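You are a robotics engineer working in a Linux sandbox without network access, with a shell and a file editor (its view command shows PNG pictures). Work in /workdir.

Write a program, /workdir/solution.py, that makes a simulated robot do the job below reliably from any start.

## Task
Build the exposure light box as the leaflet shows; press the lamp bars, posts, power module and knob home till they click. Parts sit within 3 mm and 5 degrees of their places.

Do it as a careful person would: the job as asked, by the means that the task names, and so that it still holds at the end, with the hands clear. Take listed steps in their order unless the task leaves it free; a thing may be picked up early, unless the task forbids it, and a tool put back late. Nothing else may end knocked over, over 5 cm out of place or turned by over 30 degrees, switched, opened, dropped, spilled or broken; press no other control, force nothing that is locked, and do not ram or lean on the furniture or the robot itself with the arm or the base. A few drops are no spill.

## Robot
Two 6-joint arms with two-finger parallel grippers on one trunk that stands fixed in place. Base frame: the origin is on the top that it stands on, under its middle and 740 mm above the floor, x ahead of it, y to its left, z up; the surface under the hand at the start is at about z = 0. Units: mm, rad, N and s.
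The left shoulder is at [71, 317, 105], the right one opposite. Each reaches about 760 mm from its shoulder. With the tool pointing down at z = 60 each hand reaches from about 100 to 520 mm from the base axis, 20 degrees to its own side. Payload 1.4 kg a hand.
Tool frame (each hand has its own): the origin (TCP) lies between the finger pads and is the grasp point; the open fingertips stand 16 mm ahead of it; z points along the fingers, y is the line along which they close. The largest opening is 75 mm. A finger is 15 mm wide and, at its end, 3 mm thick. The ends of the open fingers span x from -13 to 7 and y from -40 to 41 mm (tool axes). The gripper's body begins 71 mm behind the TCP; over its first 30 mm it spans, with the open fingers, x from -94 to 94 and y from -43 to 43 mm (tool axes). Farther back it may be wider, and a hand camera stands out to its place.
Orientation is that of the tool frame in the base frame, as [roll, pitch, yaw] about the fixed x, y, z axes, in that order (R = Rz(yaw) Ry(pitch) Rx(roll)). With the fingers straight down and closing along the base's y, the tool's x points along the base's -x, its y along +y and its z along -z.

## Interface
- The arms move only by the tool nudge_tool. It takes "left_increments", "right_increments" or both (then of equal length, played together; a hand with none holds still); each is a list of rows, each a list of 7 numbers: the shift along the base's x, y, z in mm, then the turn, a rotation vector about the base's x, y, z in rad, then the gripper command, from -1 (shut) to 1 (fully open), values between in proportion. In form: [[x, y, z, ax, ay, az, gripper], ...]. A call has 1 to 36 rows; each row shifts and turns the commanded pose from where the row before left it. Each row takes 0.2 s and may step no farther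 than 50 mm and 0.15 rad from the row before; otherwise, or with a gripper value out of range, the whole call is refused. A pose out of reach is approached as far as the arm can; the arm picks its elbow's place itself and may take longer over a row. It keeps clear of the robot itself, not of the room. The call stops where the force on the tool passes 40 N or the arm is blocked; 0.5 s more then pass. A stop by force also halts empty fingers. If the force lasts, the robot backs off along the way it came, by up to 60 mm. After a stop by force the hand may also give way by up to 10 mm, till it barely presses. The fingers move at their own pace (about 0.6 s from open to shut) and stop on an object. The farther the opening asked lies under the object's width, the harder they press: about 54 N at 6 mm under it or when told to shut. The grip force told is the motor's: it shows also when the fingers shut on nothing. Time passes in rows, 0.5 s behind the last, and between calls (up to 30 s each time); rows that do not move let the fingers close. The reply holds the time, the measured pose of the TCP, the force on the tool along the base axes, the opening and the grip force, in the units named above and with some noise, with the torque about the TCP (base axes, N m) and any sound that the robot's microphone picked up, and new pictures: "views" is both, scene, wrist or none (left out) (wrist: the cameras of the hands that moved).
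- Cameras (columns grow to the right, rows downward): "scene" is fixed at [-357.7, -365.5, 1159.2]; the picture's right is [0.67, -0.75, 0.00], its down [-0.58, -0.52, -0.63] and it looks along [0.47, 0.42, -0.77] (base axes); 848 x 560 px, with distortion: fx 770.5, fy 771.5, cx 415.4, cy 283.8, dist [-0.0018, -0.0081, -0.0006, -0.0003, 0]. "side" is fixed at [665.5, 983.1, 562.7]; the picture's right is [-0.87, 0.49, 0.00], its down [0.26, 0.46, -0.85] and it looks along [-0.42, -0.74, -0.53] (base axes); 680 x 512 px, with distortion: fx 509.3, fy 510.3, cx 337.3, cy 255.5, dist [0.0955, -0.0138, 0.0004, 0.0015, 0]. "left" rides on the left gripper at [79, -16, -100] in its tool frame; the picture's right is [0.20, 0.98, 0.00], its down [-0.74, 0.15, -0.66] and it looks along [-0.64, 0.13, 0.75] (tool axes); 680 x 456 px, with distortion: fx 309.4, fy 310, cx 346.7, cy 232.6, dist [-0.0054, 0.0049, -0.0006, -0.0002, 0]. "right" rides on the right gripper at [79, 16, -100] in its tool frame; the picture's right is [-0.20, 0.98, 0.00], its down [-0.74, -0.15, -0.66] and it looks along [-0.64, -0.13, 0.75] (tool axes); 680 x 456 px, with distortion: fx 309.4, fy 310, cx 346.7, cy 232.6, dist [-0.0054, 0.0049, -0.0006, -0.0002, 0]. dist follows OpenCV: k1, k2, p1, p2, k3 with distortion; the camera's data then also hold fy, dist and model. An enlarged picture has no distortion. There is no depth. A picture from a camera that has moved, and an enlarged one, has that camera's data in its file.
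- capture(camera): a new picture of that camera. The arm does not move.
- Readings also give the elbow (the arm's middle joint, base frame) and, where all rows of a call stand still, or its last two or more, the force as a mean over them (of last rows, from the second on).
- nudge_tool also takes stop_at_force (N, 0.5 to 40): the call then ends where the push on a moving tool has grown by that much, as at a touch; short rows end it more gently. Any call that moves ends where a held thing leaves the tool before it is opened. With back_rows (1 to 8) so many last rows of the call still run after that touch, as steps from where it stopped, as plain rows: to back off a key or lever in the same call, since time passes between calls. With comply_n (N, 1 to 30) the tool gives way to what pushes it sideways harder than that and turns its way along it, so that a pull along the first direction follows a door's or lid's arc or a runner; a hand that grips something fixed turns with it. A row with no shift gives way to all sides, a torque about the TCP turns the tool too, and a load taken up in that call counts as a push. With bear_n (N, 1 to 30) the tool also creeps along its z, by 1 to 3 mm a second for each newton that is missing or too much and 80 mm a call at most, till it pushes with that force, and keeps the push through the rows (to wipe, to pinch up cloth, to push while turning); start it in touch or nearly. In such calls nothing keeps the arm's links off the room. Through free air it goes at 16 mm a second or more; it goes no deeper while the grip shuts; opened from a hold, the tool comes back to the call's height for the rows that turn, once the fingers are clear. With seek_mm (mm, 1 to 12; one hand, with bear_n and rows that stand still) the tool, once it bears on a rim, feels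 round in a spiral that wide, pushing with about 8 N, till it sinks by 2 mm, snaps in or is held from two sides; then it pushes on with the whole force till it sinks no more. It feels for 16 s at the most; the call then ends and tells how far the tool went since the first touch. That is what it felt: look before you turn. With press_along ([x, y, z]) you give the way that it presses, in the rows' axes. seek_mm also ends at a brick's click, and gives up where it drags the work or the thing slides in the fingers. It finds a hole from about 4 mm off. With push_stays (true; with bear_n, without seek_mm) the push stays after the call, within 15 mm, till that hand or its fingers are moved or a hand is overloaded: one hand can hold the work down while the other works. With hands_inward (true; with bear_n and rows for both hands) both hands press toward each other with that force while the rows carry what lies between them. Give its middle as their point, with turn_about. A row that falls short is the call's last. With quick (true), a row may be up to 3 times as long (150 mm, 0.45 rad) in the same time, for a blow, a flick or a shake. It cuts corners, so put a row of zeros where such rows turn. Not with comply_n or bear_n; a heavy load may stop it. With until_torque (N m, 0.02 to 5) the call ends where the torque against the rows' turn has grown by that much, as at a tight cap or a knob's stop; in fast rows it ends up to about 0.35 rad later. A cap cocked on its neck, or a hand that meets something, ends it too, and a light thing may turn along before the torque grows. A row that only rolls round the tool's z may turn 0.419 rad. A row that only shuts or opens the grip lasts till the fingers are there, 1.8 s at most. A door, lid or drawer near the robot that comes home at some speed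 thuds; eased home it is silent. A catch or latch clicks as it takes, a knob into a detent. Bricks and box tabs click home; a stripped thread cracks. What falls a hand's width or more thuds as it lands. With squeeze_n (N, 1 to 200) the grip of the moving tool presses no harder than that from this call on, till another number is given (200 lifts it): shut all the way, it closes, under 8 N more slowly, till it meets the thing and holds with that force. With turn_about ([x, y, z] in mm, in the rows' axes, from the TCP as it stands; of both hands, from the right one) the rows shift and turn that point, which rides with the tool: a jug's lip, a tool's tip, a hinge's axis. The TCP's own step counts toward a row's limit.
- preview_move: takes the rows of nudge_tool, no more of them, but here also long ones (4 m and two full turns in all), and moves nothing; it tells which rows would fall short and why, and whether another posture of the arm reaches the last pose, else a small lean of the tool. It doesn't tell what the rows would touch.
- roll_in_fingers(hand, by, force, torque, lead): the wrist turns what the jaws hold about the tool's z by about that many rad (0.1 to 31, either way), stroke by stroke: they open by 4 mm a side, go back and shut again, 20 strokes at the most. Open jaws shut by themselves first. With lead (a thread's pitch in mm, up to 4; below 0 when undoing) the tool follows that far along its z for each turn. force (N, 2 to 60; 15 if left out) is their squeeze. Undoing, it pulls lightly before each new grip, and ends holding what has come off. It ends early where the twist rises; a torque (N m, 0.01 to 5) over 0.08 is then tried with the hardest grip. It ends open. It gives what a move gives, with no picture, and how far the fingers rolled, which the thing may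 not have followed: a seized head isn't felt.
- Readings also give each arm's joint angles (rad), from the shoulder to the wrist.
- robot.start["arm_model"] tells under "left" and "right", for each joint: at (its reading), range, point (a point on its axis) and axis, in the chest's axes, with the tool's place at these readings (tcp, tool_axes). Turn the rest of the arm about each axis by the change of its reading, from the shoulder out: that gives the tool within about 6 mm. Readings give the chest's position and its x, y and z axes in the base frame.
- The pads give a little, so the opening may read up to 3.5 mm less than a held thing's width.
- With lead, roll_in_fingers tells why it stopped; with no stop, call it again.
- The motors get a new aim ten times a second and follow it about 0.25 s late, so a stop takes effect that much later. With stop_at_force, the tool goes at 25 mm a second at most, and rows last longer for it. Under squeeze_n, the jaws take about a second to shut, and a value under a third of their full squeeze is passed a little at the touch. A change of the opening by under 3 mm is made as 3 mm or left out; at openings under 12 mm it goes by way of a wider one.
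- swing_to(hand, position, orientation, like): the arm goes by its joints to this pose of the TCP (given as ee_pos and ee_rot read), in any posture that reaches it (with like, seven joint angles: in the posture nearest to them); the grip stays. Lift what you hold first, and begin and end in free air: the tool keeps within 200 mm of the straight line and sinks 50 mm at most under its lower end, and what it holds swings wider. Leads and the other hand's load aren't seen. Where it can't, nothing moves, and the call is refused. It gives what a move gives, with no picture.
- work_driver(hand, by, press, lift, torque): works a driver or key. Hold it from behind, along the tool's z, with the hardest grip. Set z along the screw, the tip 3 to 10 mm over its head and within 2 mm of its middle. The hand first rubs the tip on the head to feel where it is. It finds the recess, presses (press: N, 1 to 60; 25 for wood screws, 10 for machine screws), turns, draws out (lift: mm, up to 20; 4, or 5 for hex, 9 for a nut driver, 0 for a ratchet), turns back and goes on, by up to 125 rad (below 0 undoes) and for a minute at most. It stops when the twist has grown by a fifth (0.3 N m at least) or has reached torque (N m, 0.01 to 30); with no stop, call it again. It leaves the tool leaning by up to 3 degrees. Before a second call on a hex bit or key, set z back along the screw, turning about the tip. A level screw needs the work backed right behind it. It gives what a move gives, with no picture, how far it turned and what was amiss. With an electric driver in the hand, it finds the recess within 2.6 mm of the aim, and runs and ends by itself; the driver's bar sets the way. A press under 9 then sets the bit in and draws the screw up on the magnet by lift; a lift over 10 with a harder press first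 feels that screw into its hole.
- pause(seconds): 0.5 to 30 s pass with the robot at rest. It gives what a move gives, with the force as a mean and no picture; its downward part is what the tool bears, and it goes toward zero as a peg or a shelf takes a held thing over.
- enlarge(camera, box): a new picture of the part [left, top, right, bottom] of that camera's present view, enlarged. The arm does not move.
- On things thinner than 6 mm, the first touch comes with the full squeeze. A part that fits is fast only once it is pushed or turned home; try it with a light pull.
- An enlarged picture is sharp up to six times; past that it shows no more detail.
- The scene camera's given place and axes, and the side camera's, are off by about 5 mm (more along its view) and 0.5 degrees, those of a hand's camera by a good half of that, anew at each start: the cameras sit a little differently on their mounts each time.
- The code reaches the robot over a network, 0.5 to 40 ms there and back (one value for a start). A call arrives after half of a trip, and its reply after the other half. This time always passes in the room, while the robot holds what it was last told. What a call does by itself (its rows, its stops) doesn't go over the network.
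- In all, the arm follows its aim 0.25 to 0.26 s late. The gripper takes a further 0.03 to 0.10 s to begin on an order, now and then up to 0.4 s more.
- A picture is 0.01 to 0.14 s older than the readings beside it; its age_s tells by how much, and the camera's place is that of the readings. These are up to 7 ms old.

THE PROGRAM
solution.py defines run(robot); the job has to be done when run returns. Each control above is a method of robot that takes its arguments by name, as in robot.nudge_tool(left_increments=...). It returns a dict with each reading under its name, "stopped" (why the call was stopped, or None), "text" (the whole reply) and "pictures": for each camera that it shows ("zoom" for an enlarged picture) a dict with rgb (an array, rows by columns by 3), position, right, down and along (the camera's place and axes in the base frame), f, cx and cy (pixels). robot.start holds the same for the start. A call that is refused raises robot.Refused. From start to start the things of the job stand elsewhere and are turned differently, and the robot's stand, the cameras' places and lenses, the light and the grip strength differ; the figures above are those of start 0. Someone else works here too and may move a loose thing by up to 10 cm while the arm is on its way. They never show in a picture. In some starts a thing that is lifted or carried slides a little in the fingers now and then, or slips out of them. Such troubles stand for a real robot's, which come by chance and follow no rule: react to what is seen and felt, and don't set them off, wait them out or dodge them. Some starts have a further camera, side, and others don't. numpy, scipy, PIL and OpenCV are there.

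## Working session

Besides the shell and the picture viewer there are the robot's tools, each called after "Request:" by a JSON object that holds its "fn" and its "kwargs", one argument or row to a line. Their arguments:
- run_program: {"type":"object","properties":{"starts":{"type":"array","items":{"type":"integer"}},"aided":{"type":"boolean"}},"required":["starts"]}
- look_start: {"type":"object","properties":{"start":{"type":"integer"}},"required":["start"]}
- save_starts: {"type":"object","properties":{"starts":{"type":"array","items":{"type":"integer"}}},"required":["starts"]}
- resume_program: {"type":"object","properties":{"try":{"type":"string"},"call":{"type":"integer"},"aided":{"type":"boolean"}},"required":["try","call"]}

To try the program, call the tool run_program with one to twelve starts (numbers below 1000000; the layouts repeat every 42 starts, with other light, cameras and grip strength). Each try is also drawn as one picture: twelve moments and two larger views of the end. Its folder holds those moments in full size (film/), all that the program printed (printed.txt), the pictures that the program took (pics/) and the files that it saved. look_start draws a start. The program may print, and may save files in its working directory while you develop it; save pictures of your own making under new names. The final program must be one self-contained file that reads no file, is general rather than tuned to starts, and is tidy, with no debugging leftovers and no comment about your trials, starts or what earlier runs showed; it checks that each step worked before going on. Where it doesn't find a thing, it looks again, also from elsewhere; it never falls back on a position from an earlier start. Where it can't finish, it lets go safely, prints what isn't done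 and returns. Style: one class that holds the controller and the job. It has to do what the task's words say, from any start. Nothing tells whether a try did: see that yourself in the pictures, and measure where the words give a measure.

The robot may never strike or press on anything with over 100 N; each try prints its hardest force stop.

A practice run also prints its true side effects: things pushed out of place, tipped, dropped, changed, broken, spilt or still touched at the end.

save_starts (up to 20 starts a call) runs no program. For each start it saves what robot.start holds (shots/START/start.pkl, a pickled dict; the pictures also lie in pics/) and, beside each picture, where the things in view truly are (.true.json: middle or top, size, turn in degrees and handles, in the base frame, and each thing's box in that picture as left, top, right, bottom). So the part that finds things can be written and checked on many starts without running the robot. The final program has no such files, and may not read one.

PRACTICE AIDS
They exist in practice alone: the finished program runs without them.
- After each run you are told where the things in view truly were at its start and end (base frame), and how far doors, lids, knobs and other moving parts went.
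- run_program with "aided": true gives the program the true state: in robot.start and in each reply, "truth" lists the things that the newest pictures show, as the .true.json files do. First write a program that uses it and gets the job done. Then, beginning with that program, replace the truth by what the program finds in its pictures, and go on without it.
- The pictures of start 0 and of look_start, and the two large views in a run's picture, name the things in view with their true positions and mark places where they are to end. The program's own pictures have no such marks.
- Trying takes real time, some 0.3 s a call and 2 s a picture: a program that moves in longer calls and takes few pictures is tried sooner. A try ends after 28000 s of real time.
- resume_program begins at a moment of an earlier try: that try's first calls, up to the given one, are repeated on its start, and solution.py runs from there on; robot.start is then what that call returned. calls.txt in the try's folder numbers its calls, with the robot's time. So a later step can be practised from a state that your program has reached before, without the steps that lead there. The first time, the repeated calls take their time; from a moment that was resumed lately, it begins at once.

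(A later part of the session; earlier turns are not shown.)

Request:
{"fn": "run_program", "kwargs": {
  "starts": [30,31,32,33,34,35],
  "aided": false
}}

```text
start 30: the program ran to its end; ended at 1340 s after 973 calls; force stops 0; side effects: none; picture: runs/038_start30/film.png
truly, at the start (base frame, mm): short wall middle [179.0, 489.0, 41.0], turned -87.0 degrees; short wall middle [213.0, 491.0, 41.0], turned -87.0 degrees; long wall middle [247.0, 493.0, 41.0], turned -87.0 degrees; long wall middle [281.0, 494.0, 41.0], turned -87.0 degrees; glass top middle [455.0, 561.0, 17.0], turned -3.0 degrees; pressure lid middle [444.0, -43.0, 28.0], turned -87.0 degrees; lamp bar middle [210.0, -50.0, 17.0], turned -87.0 degrees; lamp bar middle [253.0, -48.0, 17.0], turned -87.0 degrees; lamp bar middle [382.0, -264.0, 13.0], turned 27.0 degrees; lamp bar middle [107.0, -126.0, 8.0], turned 104.0 degrees; corner post middle [250.0, -193.0, 52.0], turned -87.0 degrees; corner post middle [305.0, -190.0, 52.0], turned -87.0 degrees; corner post middle [359.0, -187.0, 52.0], turned -87.0 degrees; corner post middle [414.0, -185.0, 52.0], turned -87.0 degrees; power module middle [114.0, 2.0, 12.0], turned -147.0 degrees; timer knob middle [215.0, 130.0, 19.0], turned -87.0 degrees
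truly, at the end (base frame, mm): short wall middle [400.0, 316.0, 63.0], turned -177.0 degrees; short wall middle [412.0, 106.0, 63.0], turned -177.0 degrees; long wall middle [326.0, 207.0, 63.0], turned 93.0 degrees; long wall middle [486.0, 216.0, 63.0], turned 93.0 degrees; glass top middle [407.0, 211.0, 101.0], turned -87.0 degrees; pressure lid middle [407.0, 211.0, 118.0], turned -87.0 degrees; lamp bar middle [460.0, 214.0, 36.0], turned 93.0 degrees; lamp bar middle [424.0, 212.0, 36.0], turned -87.0 degrees; lamp bar middle [388.0, 210.0, 37.0], turned 92.0 degrees; lamp bar middle [352.0, 208.0, 36.0], turned 93.0 degrees; corner post middle [480.0, 320.0, 62.0], turned 3.0 degrees; corner post middle [492.0, 110.0, 62.0], turned 2.0 degrees; corner post middle [321.0, 311.0, 62.0], turned 3.0 degrees; corner post middle [332.0, 102.0, 62.0], turned 3.0 degrees; power module middle [283.0, 259.0, 38.0], turned -86.0 degrees; timer knob middle [290.0, 134.0, 44.0], turned 157.0 degrees
Pressing no harder: the left arm was stopped: row 2 (row 2: the arm would meet the robot's body; short by 8.0 mm and 0.035 rad)
The light box is built.

start 31: the program ran to its end; ended at 1445 s after 1194 calls; force stops 0; side effects: none; picture: runs/038_start31/film.png
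truly, at the start (base frame, mm): short wall middle [310.0, 624.0, 41.0], turned -99.0 degrees; short wall middle [344.0, 618.0, 41.0], turned -99.0 degrees; long wall middle [377.0, 613.0, 41.0], turned -99.0 degrees; long wall middle [411.0, 607.0, 41.0], turned -99.0 degrees; glass top middle [572.0, 675.0, 17.0], turned -113.0 degrees; pressure lid middle [457.0, 48.0, 28.0], turned -99.0 degrees; lamp bar middle [171.0, 67.0, 14.0], turned 35.0 degrees; lamp bar middle [269.0, 83.0, 17.0], turned -99.0 degrees; lamp bar middle [200.0, -94.0, 17.0], turned 175.0 degrees; lamp bar middle [356.0, 69.0, 17.0], turned -99.0 degrees; corner post middle [235.0, -58.0, 52.0], turned -99.0 degrees; corner post middle [289.0, -67.0, 52.0], turned -99.0 degrees; corner post middle [343.0, -76.0, 52.0], turned -99.0 degrees; corner post middle [397.0, -85.0, 52.0], turned -99.0 degrees; power module middle [289.0, 389.0, 21.0], turned -99.0 degrees; timer knob middle [213.0, 534.0, 10.0], turned 65.0 degrees
truly, at the end (base frame, mm): short wall middle [489.0, 408.0, 63.0], turned 171.0 degrees; short wall middle [456.0, 200.0, 63.0], turned 171.0 degrees; long wall middle [553.0, 291.0, 63.0], turned -99.0 degrees; long wall middle [394.0, 317.0, 63.0], turned -99.0 degrees; glass top middle [473.0, 304.0, 101.0], turned -99.0 degrees; pressure lid middle [474.0, 304.0, 118.0], turned -99.0 degrees; lamp bar middle [526.0, 295.0, 36.0], turned -100.0 degrees; lamp bar middle [491.0, 301.0, 36.0], turned -99.0 degrees; lamp bar middle [420.0, 312.0, 36.0], turned -99.0 degrees; lamp bar middle [455.0, 306.0, 36.0], turned -99.0 degrees; corner post middle [569.0, 394.0, 62.0], turned -10.0 degrees; corner post middle [535.0, 187.0, 62.0], turned -9.0 degrees; corner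 post middle [411.0, 420.0, 62.0], turned -99.0 degrees; corner post middle [377.0, 213.0, 62.0], turned -99.0 degrees; power module middle [363.0, 377.0, 38.0], turned -99.0 degrees; timer knob middle [343.0, 254.0, 44.0], turned 8.0 degrees
The light box is built.

start 32: the program ran to its end; ended at 1415 s after 1046 calls; force stops 0; side effects: none; picture: runs/038_start32/film.png
truly, at the start (base frame, mm): short wall middle [286.0, 431.0, 41.0], turned -98.0 degrees; short wall middle [320.0, 426.0, 41.0], turned -98.0 degrees; long wall middle [354.0, 422.0, 41.0], turned -98.0 degrees; long wall middle [387.0, 417.0, 41.0], turned -98.0 degrees; glass top middle [504.0, 401.0, 17.0], turned -98.0 degrees; pressure lid middle [448.0, -141.0, 28.0], turned -98.0 degrees; lamp bar middle [216.0, -104.0, 17.0], turned -98.0 degrees; lamp bar middle [340.0, -105.0, 17.0], turned -94.0 degrees; lamp bar middle [102.0, -104.0, 8.0], turned -79.0 degrees; lamp bar middle [263.0, -380.0, 8.0], turned 30.0 degrees; corner post middle [228.0, -252.0, 52.0], turned -98.0 degrees; corner post middle [283.0, -260.0, 52.0], turned -98.0 degrees; corner post middle [337.0, -267.0, 52.0], turned -98.0 degrees; corner post middle [392.0, -275.0, 52.0], turned -98.0 degrees; power module middle [188.0, 346.0, 12.0], turned -89.0 degrees; timer knob middle [264.0, 3.0, 19.0], turned -100.0 degrees
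truly, at the end (base frame, mm): short wall middle [471.0, 220.0, 63.0], turned 172.0 degrees; short wall middle [444.0, 11.0, 63.0], turned 172.0 degrees; long wall middle [537.0, 104.0, 63.0], turned 82.0 degrees; long wall middle [378.0, 127.0, 63.0], turned 82.0 degrees; glass top middle [457.0, 115.0, 101.0], turned -98.0 degrees; pressure lid middle [458.0, 116.0, 118.0], turned -98.0 degrees; lamp bar middle [511.0, 108.0, 36.0], turned -98.0 degrees; lamp bar middle [475.0, 113.0, 36.0], turned 83.0 degrees; lamp bar middle [440.0, 118.0, 36.0], turned -98.0 degrees; lamp bar middle [404.0, 123.0, 36.0], turned 82.0 degrees; corner post middle [551.0, 209.0, 62.0], turned -8.0 degrees; corner post middle [392.0, 230.0, 62.0], turned -8.0 degrees; corner post middle [523.0, 0.0, 62.0], turned -98.0 degrees; corner post middle [364.0, 22.0, 62.0], turned -8.0 degrees; power module middle [346.0, 186.0, 38.0], turned 82.0 degrees; timer knob middle [329.0, 62.0, 44.0], turned -88.0 degrees
The light box is built.

start 33: the program ran to its end; ended at 1222 s after 969 calls; force stops 0; side effects: none; picture: runs/038_start33/film.png
truly, at the start (base frame, mm): short wall middle [174.0, 66.0, 41.0], turned -76.0 degrees; short wall middle [207.0, 74.0, 41.0], turned -76.0 degrees; long wall middle [240.0, 83.0, 41.0], turned -76.0 degrees; long wall middle [273.0, 91.0, 41.0], turned -76.0 degrees; glass top middle [387.0, 120.0, 17.0], turned -76.0 degrees; pressure lid middle [539.0, -403.0, 28.0], turned -76.0 degrees; lamp bar middle [463.0, -625.0, 15.0], turned 31.0 degrees; lamp bar middle [279.0, -598.0, 14.0], turned 26.0 degrees; lamp bar middle [207.0, -505.0, 8.0], turned 178.0 degrees; lamp bar middle [390.0, -464.0, 17.0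], turned -38.0 degrees; corner post middle [378.0, -589.0, 52.0], turned -76.0 degrees; corner post middle [431.0, -575.0, 52.0], turned -76.0 degrees; corner post middle [485.0, -562.0, 52.0], turned -76.0 degrees; corner post middle [538.0, -548.0, 52.0], turned -76.0 degrees; power module middle [71.0, -103.0, 12.0], turned -40.0 degrees; timer knob middle [360.0, -356.0, 19.0], turned 104.0 degrees
truly, at the end (base frame, mm): short wall middle [425.0, -60.0, 63.0], turned -166.0 degrees; short wall middle [478.0, -264.0, 63.0], turned -165.0 degrees; long wall middle [374.0, -181.0, 63.0], turned -76.0 degrees; long wall middle [530.0, -143.0, 63.0], turned -76.0 degrees; glass top middle [451.0, -162.0, 101.0], turned -76.0 degrees; pressure lid middle [451.0, -161.0, 118.0], turned -75.0 degrees; lamp bar middle [399.0, -176.0, 36.0], turned 105.0 degrees; lamp bar middle [504.0, -149.0, 36.0], turned 104.0 degrees; lamp bar middle [469.0, -158.0, 36.0], turned 104.0 degrees; lamp bar middle [434.0, -167.0, 36.0], turned -76.0 degrees; corner post middle [503.0, -41.0, 62.0], turned 14.0 degrees; corner post middle [555.0, -244.0, 62.0], turned 15.0 degrees; corner post middle [348.0, -80.0, 62.0], turned 15.0 degrees; corner post middle [400.0, -284.0, 62.0], turned -76.0 degrees; power module middle [322.0, -139.0, 38.0], turned -76.0 degrees; timer knob middle [353.0, -260.0, 44.0], turned 122.0 degrees
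The light box is built.

start 34: the program ran to its end; ended at 1438 s after 1053 calls; force stops 0; side effects: none; picture: runs/038_start34/film.png
truly, at the start (base frame, mm): short wall middle [189.0, 508.0, 41.0], turned -86.0 degrees; short wall middle [223.0, 511.0, 41.0], turned -86.0 degrees; long wall middle [257.0, 514.0, 41.0], turned -86.0 degrees; long wall middle [291.0, 516.0, 41.0], turned -86.0 degrees; glass top middle [456.0, 597.0, 17.0], turned -9.0 degrees; pressure lid middle [468.0, -17.0, 28.0], turned -86.0 degrees; lamp bar middle [270.0, -223.0, 16.0], turned 16.0 degrees; lamp bar middle [277.0, -26.0, 17.0], turned -86.0 degrees; lamp bar middle [202.0, -95.0, 14.0], turned -65.0 degrees; lamp bar middle [365.0, -20.0, 17.0], turned -86.0 degrees; corner post middle [277.0, -172.0, 52.0], turned -86.0 degrees; corner post middle [331.0, -168.0, 52.0], turned -86.0 degrees; corner post middle [386.0, -163.0, 52.0], turned -86.0 degrees; corner post middle [441.0, -159.0, 52.0], turned -86.0 degrees; power module middle [176.0, 382.0, 20.0], turned 19.0 degrees; timer knob middle [123.0, 97.0, 10.0], turned -88.0 degrees
truly, at the end (base frame, mm): short wall middle [432.0, 132.0, 63.0], turned -175.0 degrees; long wall middle [343.0, 230.0, 63.0], turned 94.0 degrees; long wall middle [502.0, 243.0, 63.0], turned 94.0 degrees; glass top middle [424.0, 235.0, 101.0], turned -86.0 degrees; pressure lid middle [423.0, 237.0, 118.0], turned -85.0 degrees; lamp bar middle [369.0, 232.0, 36.0], turned 94.0 degrees; lamp bar middle [477.0, 240.0, 36.0], turned 94.0 degrees; lamp bar middle [405.0, 234.0, 36.0], turned -86.0 degrees; lamp bar middle [441.0, 237.0, 36.0], turned -85.0 degrees; corner post middle [494.0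, 347.0, 62.0], turned 5.0 degrees; corner post middle [511.0, 137.0, 62.0], turned 4.0 degrees; corner post middle [335.0, 334.0, 62.0], turned 4.0 degrees; corner post middle [351.0, 125.0, 62.0], turned 4.0 degrees; power module middle [299.0, 281.0, 38.0], turned 95.0 degrees; timer knob middle [309.0, 157.0, 44.0], turned -106.0 degrees
Mishap: the lamp bar is not where it was
Pressing no harder: the left arm was stopped: row 2 (row 2: the arm would meet the robot's body; short by 8.0 mm and 0.035 rad)
The light box is built.

start 35: the program ran to its end; ended at 1529 s after 1107 calls; force stops 0; side effects: none; picture: runs/038_start35/film.png
truly, at the start (base frame, mm): short wall middle [203.0, 204.0, 41.0], turned -79.0 degrees; short wall middle [236.0, 210.0, 41.0], turned -79.0 degrees; long wall middle [269.0, 217.0, 41.0], turned -79.0 degrees; long wall middle [303.0, 223.0, 41.0], turned -79.0 degrees; glass top middle [430.0, 306.0, 17.0], turned -74.0 degrees; pressure lid middle [537.0, -287.0, 28.0], turned -79.0 degrees; lamp bar middle [267.0, -339.0, 15.0], turned 63.0 degrees; lamp bar middle [383.0, -337.0, 17.0], turned -70.0 degrees; lamp bar middle [394.0, -581.0, 8.0], turned 23.0 degrees; lamp bar middle [435.0, -302.0, 17.0], turned -79.0 degrees; corner post middle [364.0, -463.0, 52.0], turned -79.0 degrees; corner post middle [418.0, -452.0, 52.0], turned -79.0 degrees; corner post middle [472.0, -442.0, 52.0], turned -79.0 degrees; corner post middle [526.0, -432.0, 52.0], turned -79.0 degrees; power module middle [136.0, 112.0, 12.0], turned 98.0 degrees; timer knob middle [194.0, 58.0, 15.0], turned -65.0 degrees
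truly, at the end (base frame, mm): short wall middle [484.0, -144.0, 63.0], turned -169.0 degrees; short wall middle [446.0, 62.0, 63.0], turned 11.0 degrees; long wall middle [387.0, -56.0, 63.0], turned -79.0 degrees; long wall middle [544.0, -27.0, 63.0], turned -79.0 degrees; glass top middle [465.0, -41.0, 101.0], turned -79.0 degrees; pressure lid middle [465.0, -41.0, 118.0], turned -79.0 degrees; lamp bar middle [518.0, -31.0, 36.0], turned 100.0 degrees; lamp bar middle [447.0, -45.0, 36.0], turned -79.0 degrees; lamp bar middle [412.0, -52.0, 36.0], turned 101.0 degrees; lamp bar middle [483.0, -38.0, 36.0], turned 101.0 degrees; corner post middle [524.0, 77.0, 62.0], turned -80.0 degrees; corner post middle [563.0, -130.0, 62.0], turned -79.0 degrees; corner post middle [367.0, 47.0, 62.0], turned -80.0 degrees; corner post middle [406.0, -160.0, 62.0], turned -79.0 degrees; power module middle [337.0, -10.0, 38.0], turned 101.0 degrees; timer knob middle [360.0, -133.0, 44.0], turned -90.0 degrees
The light box is built.
```

View /workdir/runs/038_start34/film.png

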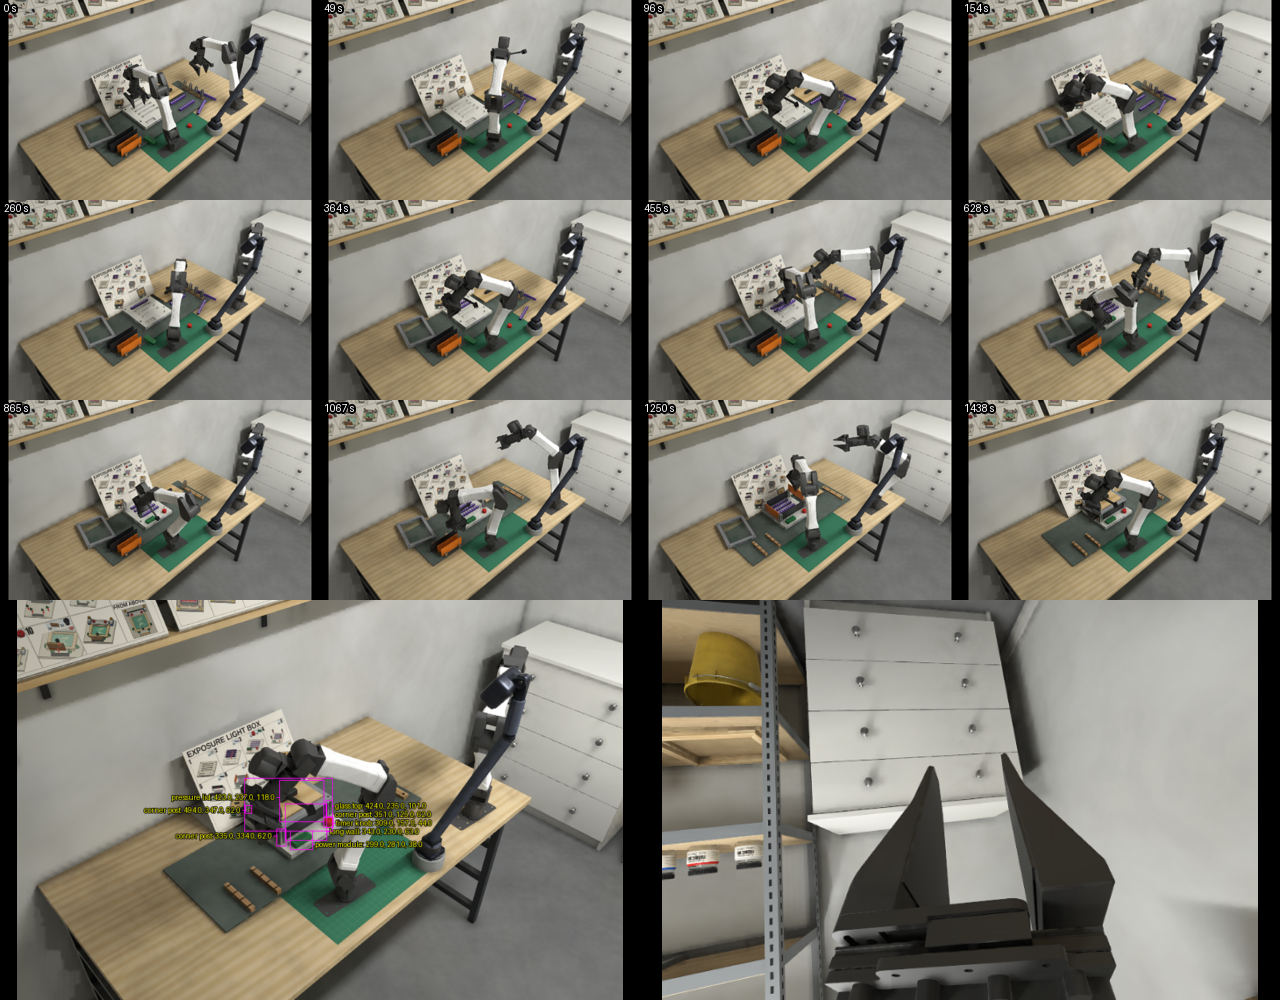

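View /workdir/runs/038_start30/film.png

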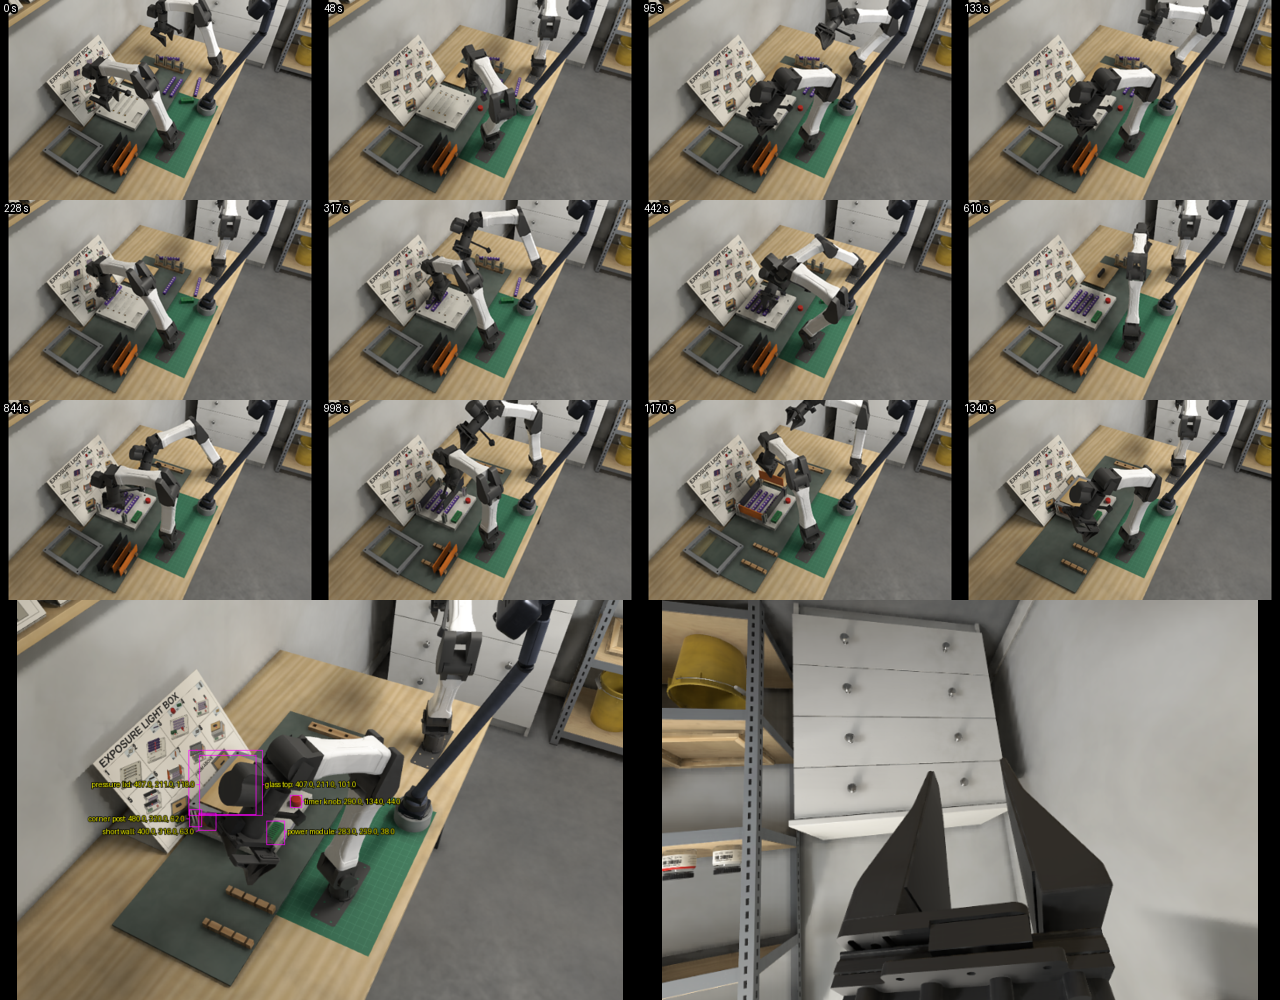

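```bash
cd /workdir; ls runs/038_start30 runs/038_start30/film | head -50; head -c 1500 runs/038_start30/calls.txt; grep -c snap runs/038_start*/calls.txt
```

```text
runs/038_start30:
calls.txt
film
film.png
pics
printed.txt
solution.py

runs/038_start30/film:
00_0s.png
01_48s.png
02_95s.png
03_133s.png
04_228s.png
05_317s.png
06_442s.png
07_610s.png
08_844s.png
09_998s.png
10_1170s.png
11_1340s.png
1 2.3 s capture
2 5.5 s capture
3 12.9 s nudge_tool
4 16.3 s nudge_tool
5 19.8 s nudge_tool
6 19.8 s capture
7 27.7 s nudge_tool
8 27.8 s capture
9 31.7 s nudge_tool
10 31.7 s enlarge
11 39.0 s nudge_tool
12 39.1 s enlarge
13 42.7 s nudge_tool
14 42.8 s enlarge
15 47.6 s nudge_tool
16 47.6 s enlarge
17 51.1 s nudge_tool
18 51.1 s capture
19 59.0 s nudge_tool
20 59.0 s capture
21 63.2 s nudge_tool
22 69.5 s nudge_tool
23 69.5 s capture
24 75.8 s nudge_tool
25 75.9 s capture
26 82.0 s nudge_tool
27 82.1 s capture
28 85.0 s nudge_tool
29 85.0 s enlarge
30 88.3 s nudge_tool
31 88.3 s enlarge
32 95.2 s nudge_tool
33 95.3 s enlarge
34 97.9 s nudge_tool
35 97.9 s capture
36 102.2 s nudge_tool
37 102.2 s enlarge
38 107.4 s nudge_tool
39 110.4 s nudge_tool
40 111.7 s nudge_tool
41 111.8 s enlarge
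42 113.6 s nudge_tool
43 114.9 s nudge_tool
44 115.0 s enlarge
45 115.1 s enlarge
46 115.2 s enlarge
47 115.3 s enlarge
48 115.4 s capture
49 115.4 s enlarge
50 115.5 s enlarge
51 121.9 s nudge_tool
52 121.9 s capture
53 127.1 s nudge_tool
54 132.9 s nudge_tool
55 132.9 s capture
56 139.1 s nudge_tool
57 143.7 s nudge_tool
58 143.7 s capture
59 148.7 s nudge_tool
60 154.5 s nudge_tool
61 154.5 s capture
62 160.7 s nudge_tool
63 165.9 s nudge_tool
64 165.9 s capture
65 173.2 s nudge_tool
66 173.2 s capture
67 201.4 s nudge_tool
68 201.5 s enlarge
69 201.6 s enlarge
70 204.0 s nudge_tool
71 205.8 s nudge_tool
72 207.3 s nudge_tool
73 208.9 s nudge_tool
74 209.6 s nudge_tool
75 209.7 s enlarge
7runs/038_start30/calls.txt:0
runs/038_start31/calls.txt:0
runs/038_start32/calls.txt:0
runs/038_start33/calls.txt:0
runs/038_start34/calls.txt:0
runs/038_start35/calls.txt:0
```

```bash
cd /workdir && ls runs/038_start34/pics/*.png | tail -90 | xargs -n1 basename | tr '\n' ' '; cat tend.py; cat pv.py
```

```text
798_zoom.png 799_zoom.png 800_left.png 801_zoom.png 805_zoom.png 806_zoom.png 807_left.png 808_zoom.png 812_zoom.png 813_zoom.png 814_left.png 815_zoom.png 825_zoom.png 826_zoom.png 827_zoom.png 828_zoom.png 830_zoom.png 831_zoom.png 837_zoom.png 838_zoom.png 845_zoom.png 846_left.png 850_zoom.png 851_zoom.png 852_left.png 853_zoom.png 857_zoom.png 858_zoom.png 859_left.png 860_zoom.png 864_zoom.png 865_zoom.png 866_left.png 867_zoom.png 871_zoom.png 872_zoom.png 873_left.png 874_zoom.png 884_zoom.png 885_zoom.png 886_zoom.png 887_zoom.png 889_zoom.png 890_zoom.png 891_zoom.png 897_zoom.png 898_zoom.png 899_zoom.png 906_zoom.png 907_zoom.png 908_left.png 913_zoom.png 914_left.png 915_zoom.png 919_zoom.png 920_left.png 921_zoom.png 925_zoom.png 926_left.png 927_zoom.png 932_zoom.png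 933_left.png 934_zoom.png 939_zoom.png 940_left.png 941_zoom.png 945_zoom.png 946_left.png 947_zoom.png 952_zoom.png 953_left.png 954_zoom.png 958_zoom.png 959_left.png 960_zoom.png 969_zoom.png 970_zoom.png 971_zoom.png 973_zoom.png 974_zoom.png 975_zoom.png 981_zoom.png 982_zoom.png 983_zoom.png 984_zoom.png 991_zoom.png 992_zoom.png 993_left.png 994_zoom.png 999_zoom.png # final truth of each run against the seats
from lib import *
import sys
kinds={k.name:k for k in kit_kinds()}
for run in sys.argv[1:]:
    run=run.replace('runs/',''); L=logged(run); cps=sorted(int(f.split('_')[-1][:-3]) for f in glob.glob(f'runs/{run}/state_*.gz'))
    b=restore(None,run,cps[-1]); K=kit_from_seats(b,L); last={}
    for n in sorted(L):
        for t in L[n][3].get('truth') or []:
            k=kinds.get(t['name'])
            if k is None: continue
            mid=k.middle.copy(); mid[2]=t['size'][2]/2
            for i,s in enumerate(k.seats):
                d=carry(K,t['centre'])-carry(s,mid); m=360/len(k.turns)
                if np.linalg.norm(d)<9: last[k.name,i]=(np.linalg.norm(d),abs((t['yaw']+np.degrees(heading(K)-heading(s))+m/2)%m-m/2)*(m>20),t['tilt'])
    print(run,len(last),'worst',np.max(list(last.values()),0).round(1),[(k,np.round(v,1).tolist()) for k,v in last.items() if v[0]>2.2 or v[1]>2 or v[2]>2])
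# pv.py RUN cols width call call ... : montage of the pictures of these calls
import sys
from lib import *
L={l[0]:l for l in load(sys.argv[1])}; ims=[]; w=int(sys.argv[3])
for a in sys.argv[4:]:
    lo,hi=(a.split('-')*2)[:2]
    for n in range(int(lo),int(hi)+1):
        for k,p in L[n][3]['pictures'].items():
            im=cv2.resize(dec(p)['rgb'][...,::-1],(w,w*2//3),interpolation=cv2.INTER_AREA); im=((im/255.)**0.7*255).astype(np.uint8)
            cv2.putText(im,f"{n} {L[n][2].get('camera')}",(4,16),0,.55,(0,255,255),1); ims.append(im)
grid(ims,int(sys.argv[2]))
```

View /workdir/runs/038_start34/film/10_1250s.png

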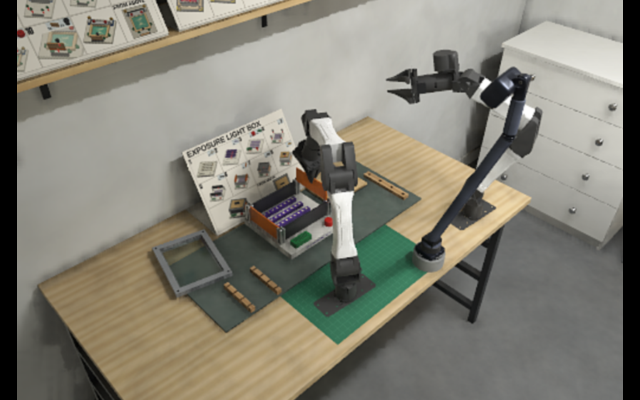

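```bash
cd /workdir && cat > ends.txt <<'EOF'
30: short wall middle [400.0, 316.0, 63.0], turned -177.0 degrees; short wall middle [412.0, 106.0, 63.0], turned -177.0 degrees; long wall middle [326.0, 207.0, 63.0], turned 93.0 degrees; long wall middle [486.0, 216.0, 63.0], turned 93.0 degrees; glass top middle [407.0, 211.0, 101.0], turned -87.0 degrees; pressure lid middle [407.0, 211.0, 118.0], turned -87.0 degrees; lamp bar middle [460.0, 214.0, 36.0], turned 93.0 degrees; lamp bar middle [424.0, 212.0, 36.0], turned -87.0 degrees; lamp bar middle [388.0, 210.0, 37.0], turned 92.0 degrees; lamp bar middle [352.0, 208.0, 36.0], turned 93.0 degrees; corner post middle [480.0, 320.0, 62.0], turned 3.0 degrees; corner post middle [492.0, 110.0, 62.0], turned 2.0 degrees; corner post middle [321.0, 311.0, 62.0], turned 3.0 degrees; corner post middle [332.0, 102.0, 62.0], turned 3.0 degrees; power module middle [283.0, 259.0, 38.0], turned -86.0 degrees; timer knob middle [290.0, 134.0, 44.0], turned 157.0 degrees
31: short wall middle [489.0, 408.0, 63.0], turned 171.0 degrees; short wall middle [456.0, 200.0, 63.0], turned 171.0 degrees; long wall middle [553.0, 291.0, 63.0], turned -99.0 degrees; long wall middle [394.0, 317.0, 63.0], turned -99.0 degrees; glass top middle [473.0, 304.0, 101.0], turned -99.0 degrees; pressure lid middle [474.0, 304.0, 118.0], turned -99.0 degrees; lamp bar middle [526.0, 295.0, 36.0], turned -100.0 degrees; lamp bar middle [491.0, 301.0, 36.0], turned -99.0 degrees; lamp bar middle [420.0, 312.0, 36.0], turned -99.0 degrees; lamp bar middle [455.0, 306.0, 36.0], turned -99.0 degrees; corner post middle [569.0, 394.0, 62.0], turned -10.0 degrees; corner post middle [535.0, 187.0, 62.0], turned -9.0 degrees; corner post middle [411.0, 420.0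, 62.0], turned -99.0 degrees; corner post middle [377.0, 213.0, 62.0], turned -99.0 degrees; power module middle [363.0, 377.0, 38.0], turned -99.0 degrees; timer knob middle [343.0, 254.0, 44.0], turned 8.0 degrees
32: short wall middle [471.0, 220.0, 63.0], turned 172.0 degrees; short wall middle [444.0, 11.0, 63.0], turned 172.0 degrees; long wall middle [537.0, 104.0, 63.0], turned 82.0 degrees; long wall middle [378.0, 127.0, 63.0], turned 82.0 degrees; glass top middle [457.0, 115.0, 101.0], turned -98.0 degrees; pressure lid middle [458.0, 116.0, 118.0], turned -98.0 degrees; lamp bar middle [511.0, 108.0, 36.0], turned -98.0 degrees; lamp bar middle [475.0, 113.0, 36.0], turned 83.0 degrees; lamp bar middle [440.0, 118.0, 36.0], turned -98.0 degrees; lamp bar middle [404.0, 123.0, 36.0], turned 82.0 degrees; corner post middle [551.0, 209.0, 62.0], turned -8.0 degrees; corner post middle [392.0, 230.0, 62.0], turned -8.0 degrees; corner post middle [523.0, 0.0, 62.0], turned -98.0 degrees; corner post middle [364.0, 22.0, 62.0], turned -8.0 degrees; power module middle [346.0, 186.0, 38.0], turned 82.0 degrees; timer knob middle [329.0, 62.0, 44.0], turned -88.0 degrees
33: short wall middle [425.0, -60.0, 63.0], turned -166.0 degrees; short wall middle [478.0, -264.0, 63.0], turned -165.0 degrees; long wall middle [374.0, -181.0, 63.0], turned -76.0 degrees; long wall middle [530.0, -143.0, 63.0], turned -76.0 degrees; glass top middle [451.0, -162.0, 101.0], turned -76.0 degrees; pressure lid middle [451.0, -161.0, 118.0], turned -75.0 degrees; lamp bar middle [399.0, -176.0, 36.0], turned 105.0 degrees; lamp bar middle [504.0, -149.0, 36.0], turned 104.0 degrees; lamp bar middle [469.0, -158.0, 36.0], turned 104.0 degrees; lamp bar middle [434.0, -167.0, 36.0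], turned -76.0 degrees; corner post middle [503.0, -41.0, 62.0], turned 14.0 degrees; corner post middle [555.0, -244.0, 62.0], turned 15.0 degrees; corner post middle [348.0, -80.0, 62.0], turned 15.0 degrees; corner post middle [400.0, -284.0, 62.0], turned -76.0 degrees; power module middle [322.0, -139.0, 38.0], turned -76.0 degrees; timer knob middle [353.0, -260.0, 44.0], turned 122.0 degrees
34: short wall middle [432.0, 132.0, 63.0], turned -175.0 degrees; long wall middle [343.0, 230.0, 63.0], turned 94.0 degrees; long wall middle [502.0, 243.0, 63.0], turned 94.0 degrees; glass top middle [424.0, 235.0, 101.0], turned -86.0 degrees; pressure lid middle [423.0, 237.0, 118.0], turned -85.0 degrees; lamp bar middle [369.0, 232.0, 36.0], turned 94.0 degrees; lamp bar middle [477.0, 240.0, 36.0], turned 94.0 degrees; lamp bar middle [405.0, 234.0, 36.0], turned -86.0 degrees; lamp bar middle [441.0, 237.0, 36.0], turned -85.0 degrees; corner post middle [494.0, 347.0, 62.0], turned 5.0 degrees; corner post middle [511.0, 137.0, 62.0], turned 4.0 degrees; corner post middle [335.0, 334.0, 62.0], turned 4.0 degrees; corner post middle [351.0, 125.0, 62.0], turned 4.0 degrees; power module middle [299.0, 281.0, 38.0], turned 95.0 degrees; timer knob middle [309.0, 157.0, 44.0], turned -106.0 degrees
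35: short wall middle [484.0, -144.0, 63.0], turned -169.0 degrees; short wall middle [446.0, 62.0, 63.0], turned 11.0 degrees; long wall middle [387.0, -56.0, 63.0], turned -79.0 degrees; long wall middle [544.0, -27.0, 63.0], turned -79.0 degrees; glass top middle [465.0, -41.0, 101.0], turned -79.0 degrees; pressure lid middle [465.0, -41.0, 118.0], turned -79.0 degrees; lamp bar middle [518.0, -31.0, 36.0], turned 100.0 degrees; lamp bar middle [447.0, -45.0, 36.0], turned -79.0 degrees; lamp bar middle [412.0, -52.0, 36.0], turned 101.0 degrees; lamp bar middle [483.0, -38.0, 36.0], turned 101.0 degrees; corner post middle [524.0, 77.0, 62.0], turned -80.0 degrees; corner post middle [563.0, -130.0, 62.0], turned -79.0 degrees; corner post middle [367.0, 47.0, 62.0], turned -80.0 degrees; corner post middle [406.0, -160.0, 62.0], turned -79.0 degrees; power module middle [337.0, -10.0, 38.0], turned 101.0 degrees; timer knob middle [360.0, -133.0, 44.0], turned -90.0 degrees
EOF
cat > tends.py <<'EOF'
# end lists (ends.txt) against the seats; the kit frame is fitted to the posts
import re, numpy as np, itertools
SEATS={'lamp bar':([(0,y,36.5,0) for y in (54,18,-18,-54)],180),'power module':([(-55,-120,38,0)],180),'timer knob':([(70,-120,44,0)],1e-6),
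'corner post':([(x,y,61.5,0) for x in (-105,105) for y in (-80,80)],90),'long wall':([(0,y,62.5,0) for y in (80,-80)],180),'short wall':([(x,0,62.5,90) for x in (105,-105)],180),
'glass top':([(0,0,101,0)],180),'pressure lid':([(0,0,118,0)],180)}
for line in open('ends.txt'):
    s,rest=line.split(':',1)
    T=[(n.strip(),np.array(eval(p)),float(a)) for n,p,a in re.findall(r'([a-z ]+) middle (\[.*?\]), turned (\S+)',rest)]
    P=np.array([p for n,p,a in T if n=='corner post'])[:,:2]
    g=[a for n,p,a in T if n=='glass top'][0]; g=g if g<0 else g-180
    c=[p for n,p,a in T if n=='glass top'][0][:2]; a=np.radians(g)
    for _ in range(2):
        R=np.array([[np.cos(a),-np.sin(a)],[np.sin(a),np.cos(a)]])
        Q=np.sign((P-c)@R)*(105,80); p,q=P-P.mean(0),Q-Q.mean(0)
        a=np.arctan2((q[:,0]*p[:,1]-q[:,1]*p[:,0]).sum(),(p*q).sum()); R=np.array([[np.cos(a),-np.sin(a)],[np.sin(a),np.cos(a)]]); c=P.mean(0)-R@Q.mean(0)
    out=[]
    for n,p,t in T:
        l=np.r_[(p[:2]-c)@R,p[2]]; seats,m=SEATS[n]; k=min(seats,key=lambda s:np.linalg.norm(l-s[:3]))
        out.append((np.linalg.norm(l-k[:3]),abs((t-np.degrees(a)-k[3]+m/2)%m-m/2),n,k))
    w=max(out); print(s,len(T),'parts,',len({o[2:] for o in out}),'seats; worst %.1f mm (%s), %.1f deg'%(w[0],w[2],max(o[1] for o in out)))
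EOF
python3 tends.py; ls runs/038_start34/pics/10*.png | xargs -n1 basename | sort -n | tail -32 | tr '\n' ' '
python3 - <<'EOF'
import glob,cv2,numpy as np,os
f=sorted(glob.glob('/workdir/runs/038_start34/pics/*_left.png'),key=lambda s:int(os.path.basename(s).split('_')[0]))[-6:]
ims=[(((cv2.imread(x)/255.)**0.7)*255).astype(np.uint8) for x in f]
cv2.imwrite('/workdir/m1.png',np.vstack([np.hstack(ims[i:i+2]) for i in (0,2,4)]))
EOF
```

```text
30 16 parts, 16 seats; worst 1.0 mm (long wall), 1.1 deg
31 16 parts, 16 seats; worst 1.5 mm (short wall), 0.7 deg
32 16 parts, 16 seats; worst 1.2 mm (long wall), 0.7 deg
33 16 parts, 16 seats; worst 1.3 mm (pressure lid), 0.7 deg
34 15 parts, 15 seats; worst 1.5 mm (short wall), 0.5 deg
35 16 parts, 16 seats; worst 1.0 mm (short wall), 0.7 deg
1030_zoom.png 1033_zoom.png 1034_zoom.png 1035_left.png 1041_zoom.png 1042_zoom.png 1043_left.png 1050_zoom.png 1051_zoom.png 1052_left.png 1056_zoom.png 1057_zoom.png 1059_left.png 1060_zoom.png 1064_zoom.png 1065_zoom.png 1066_left.png 1067_zoom.png 1071_zoom.png 1072_zoom.png 1073_left.png 1074_zoom.png 1079_zoom.png 1080_zoom.png 1081_left.png 1082_zoom.png 1086_zoom.png 1087_zoom.png 1088_left.png 1089_zoom.png 1098_zoom.png 1099_zoom.png 
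```

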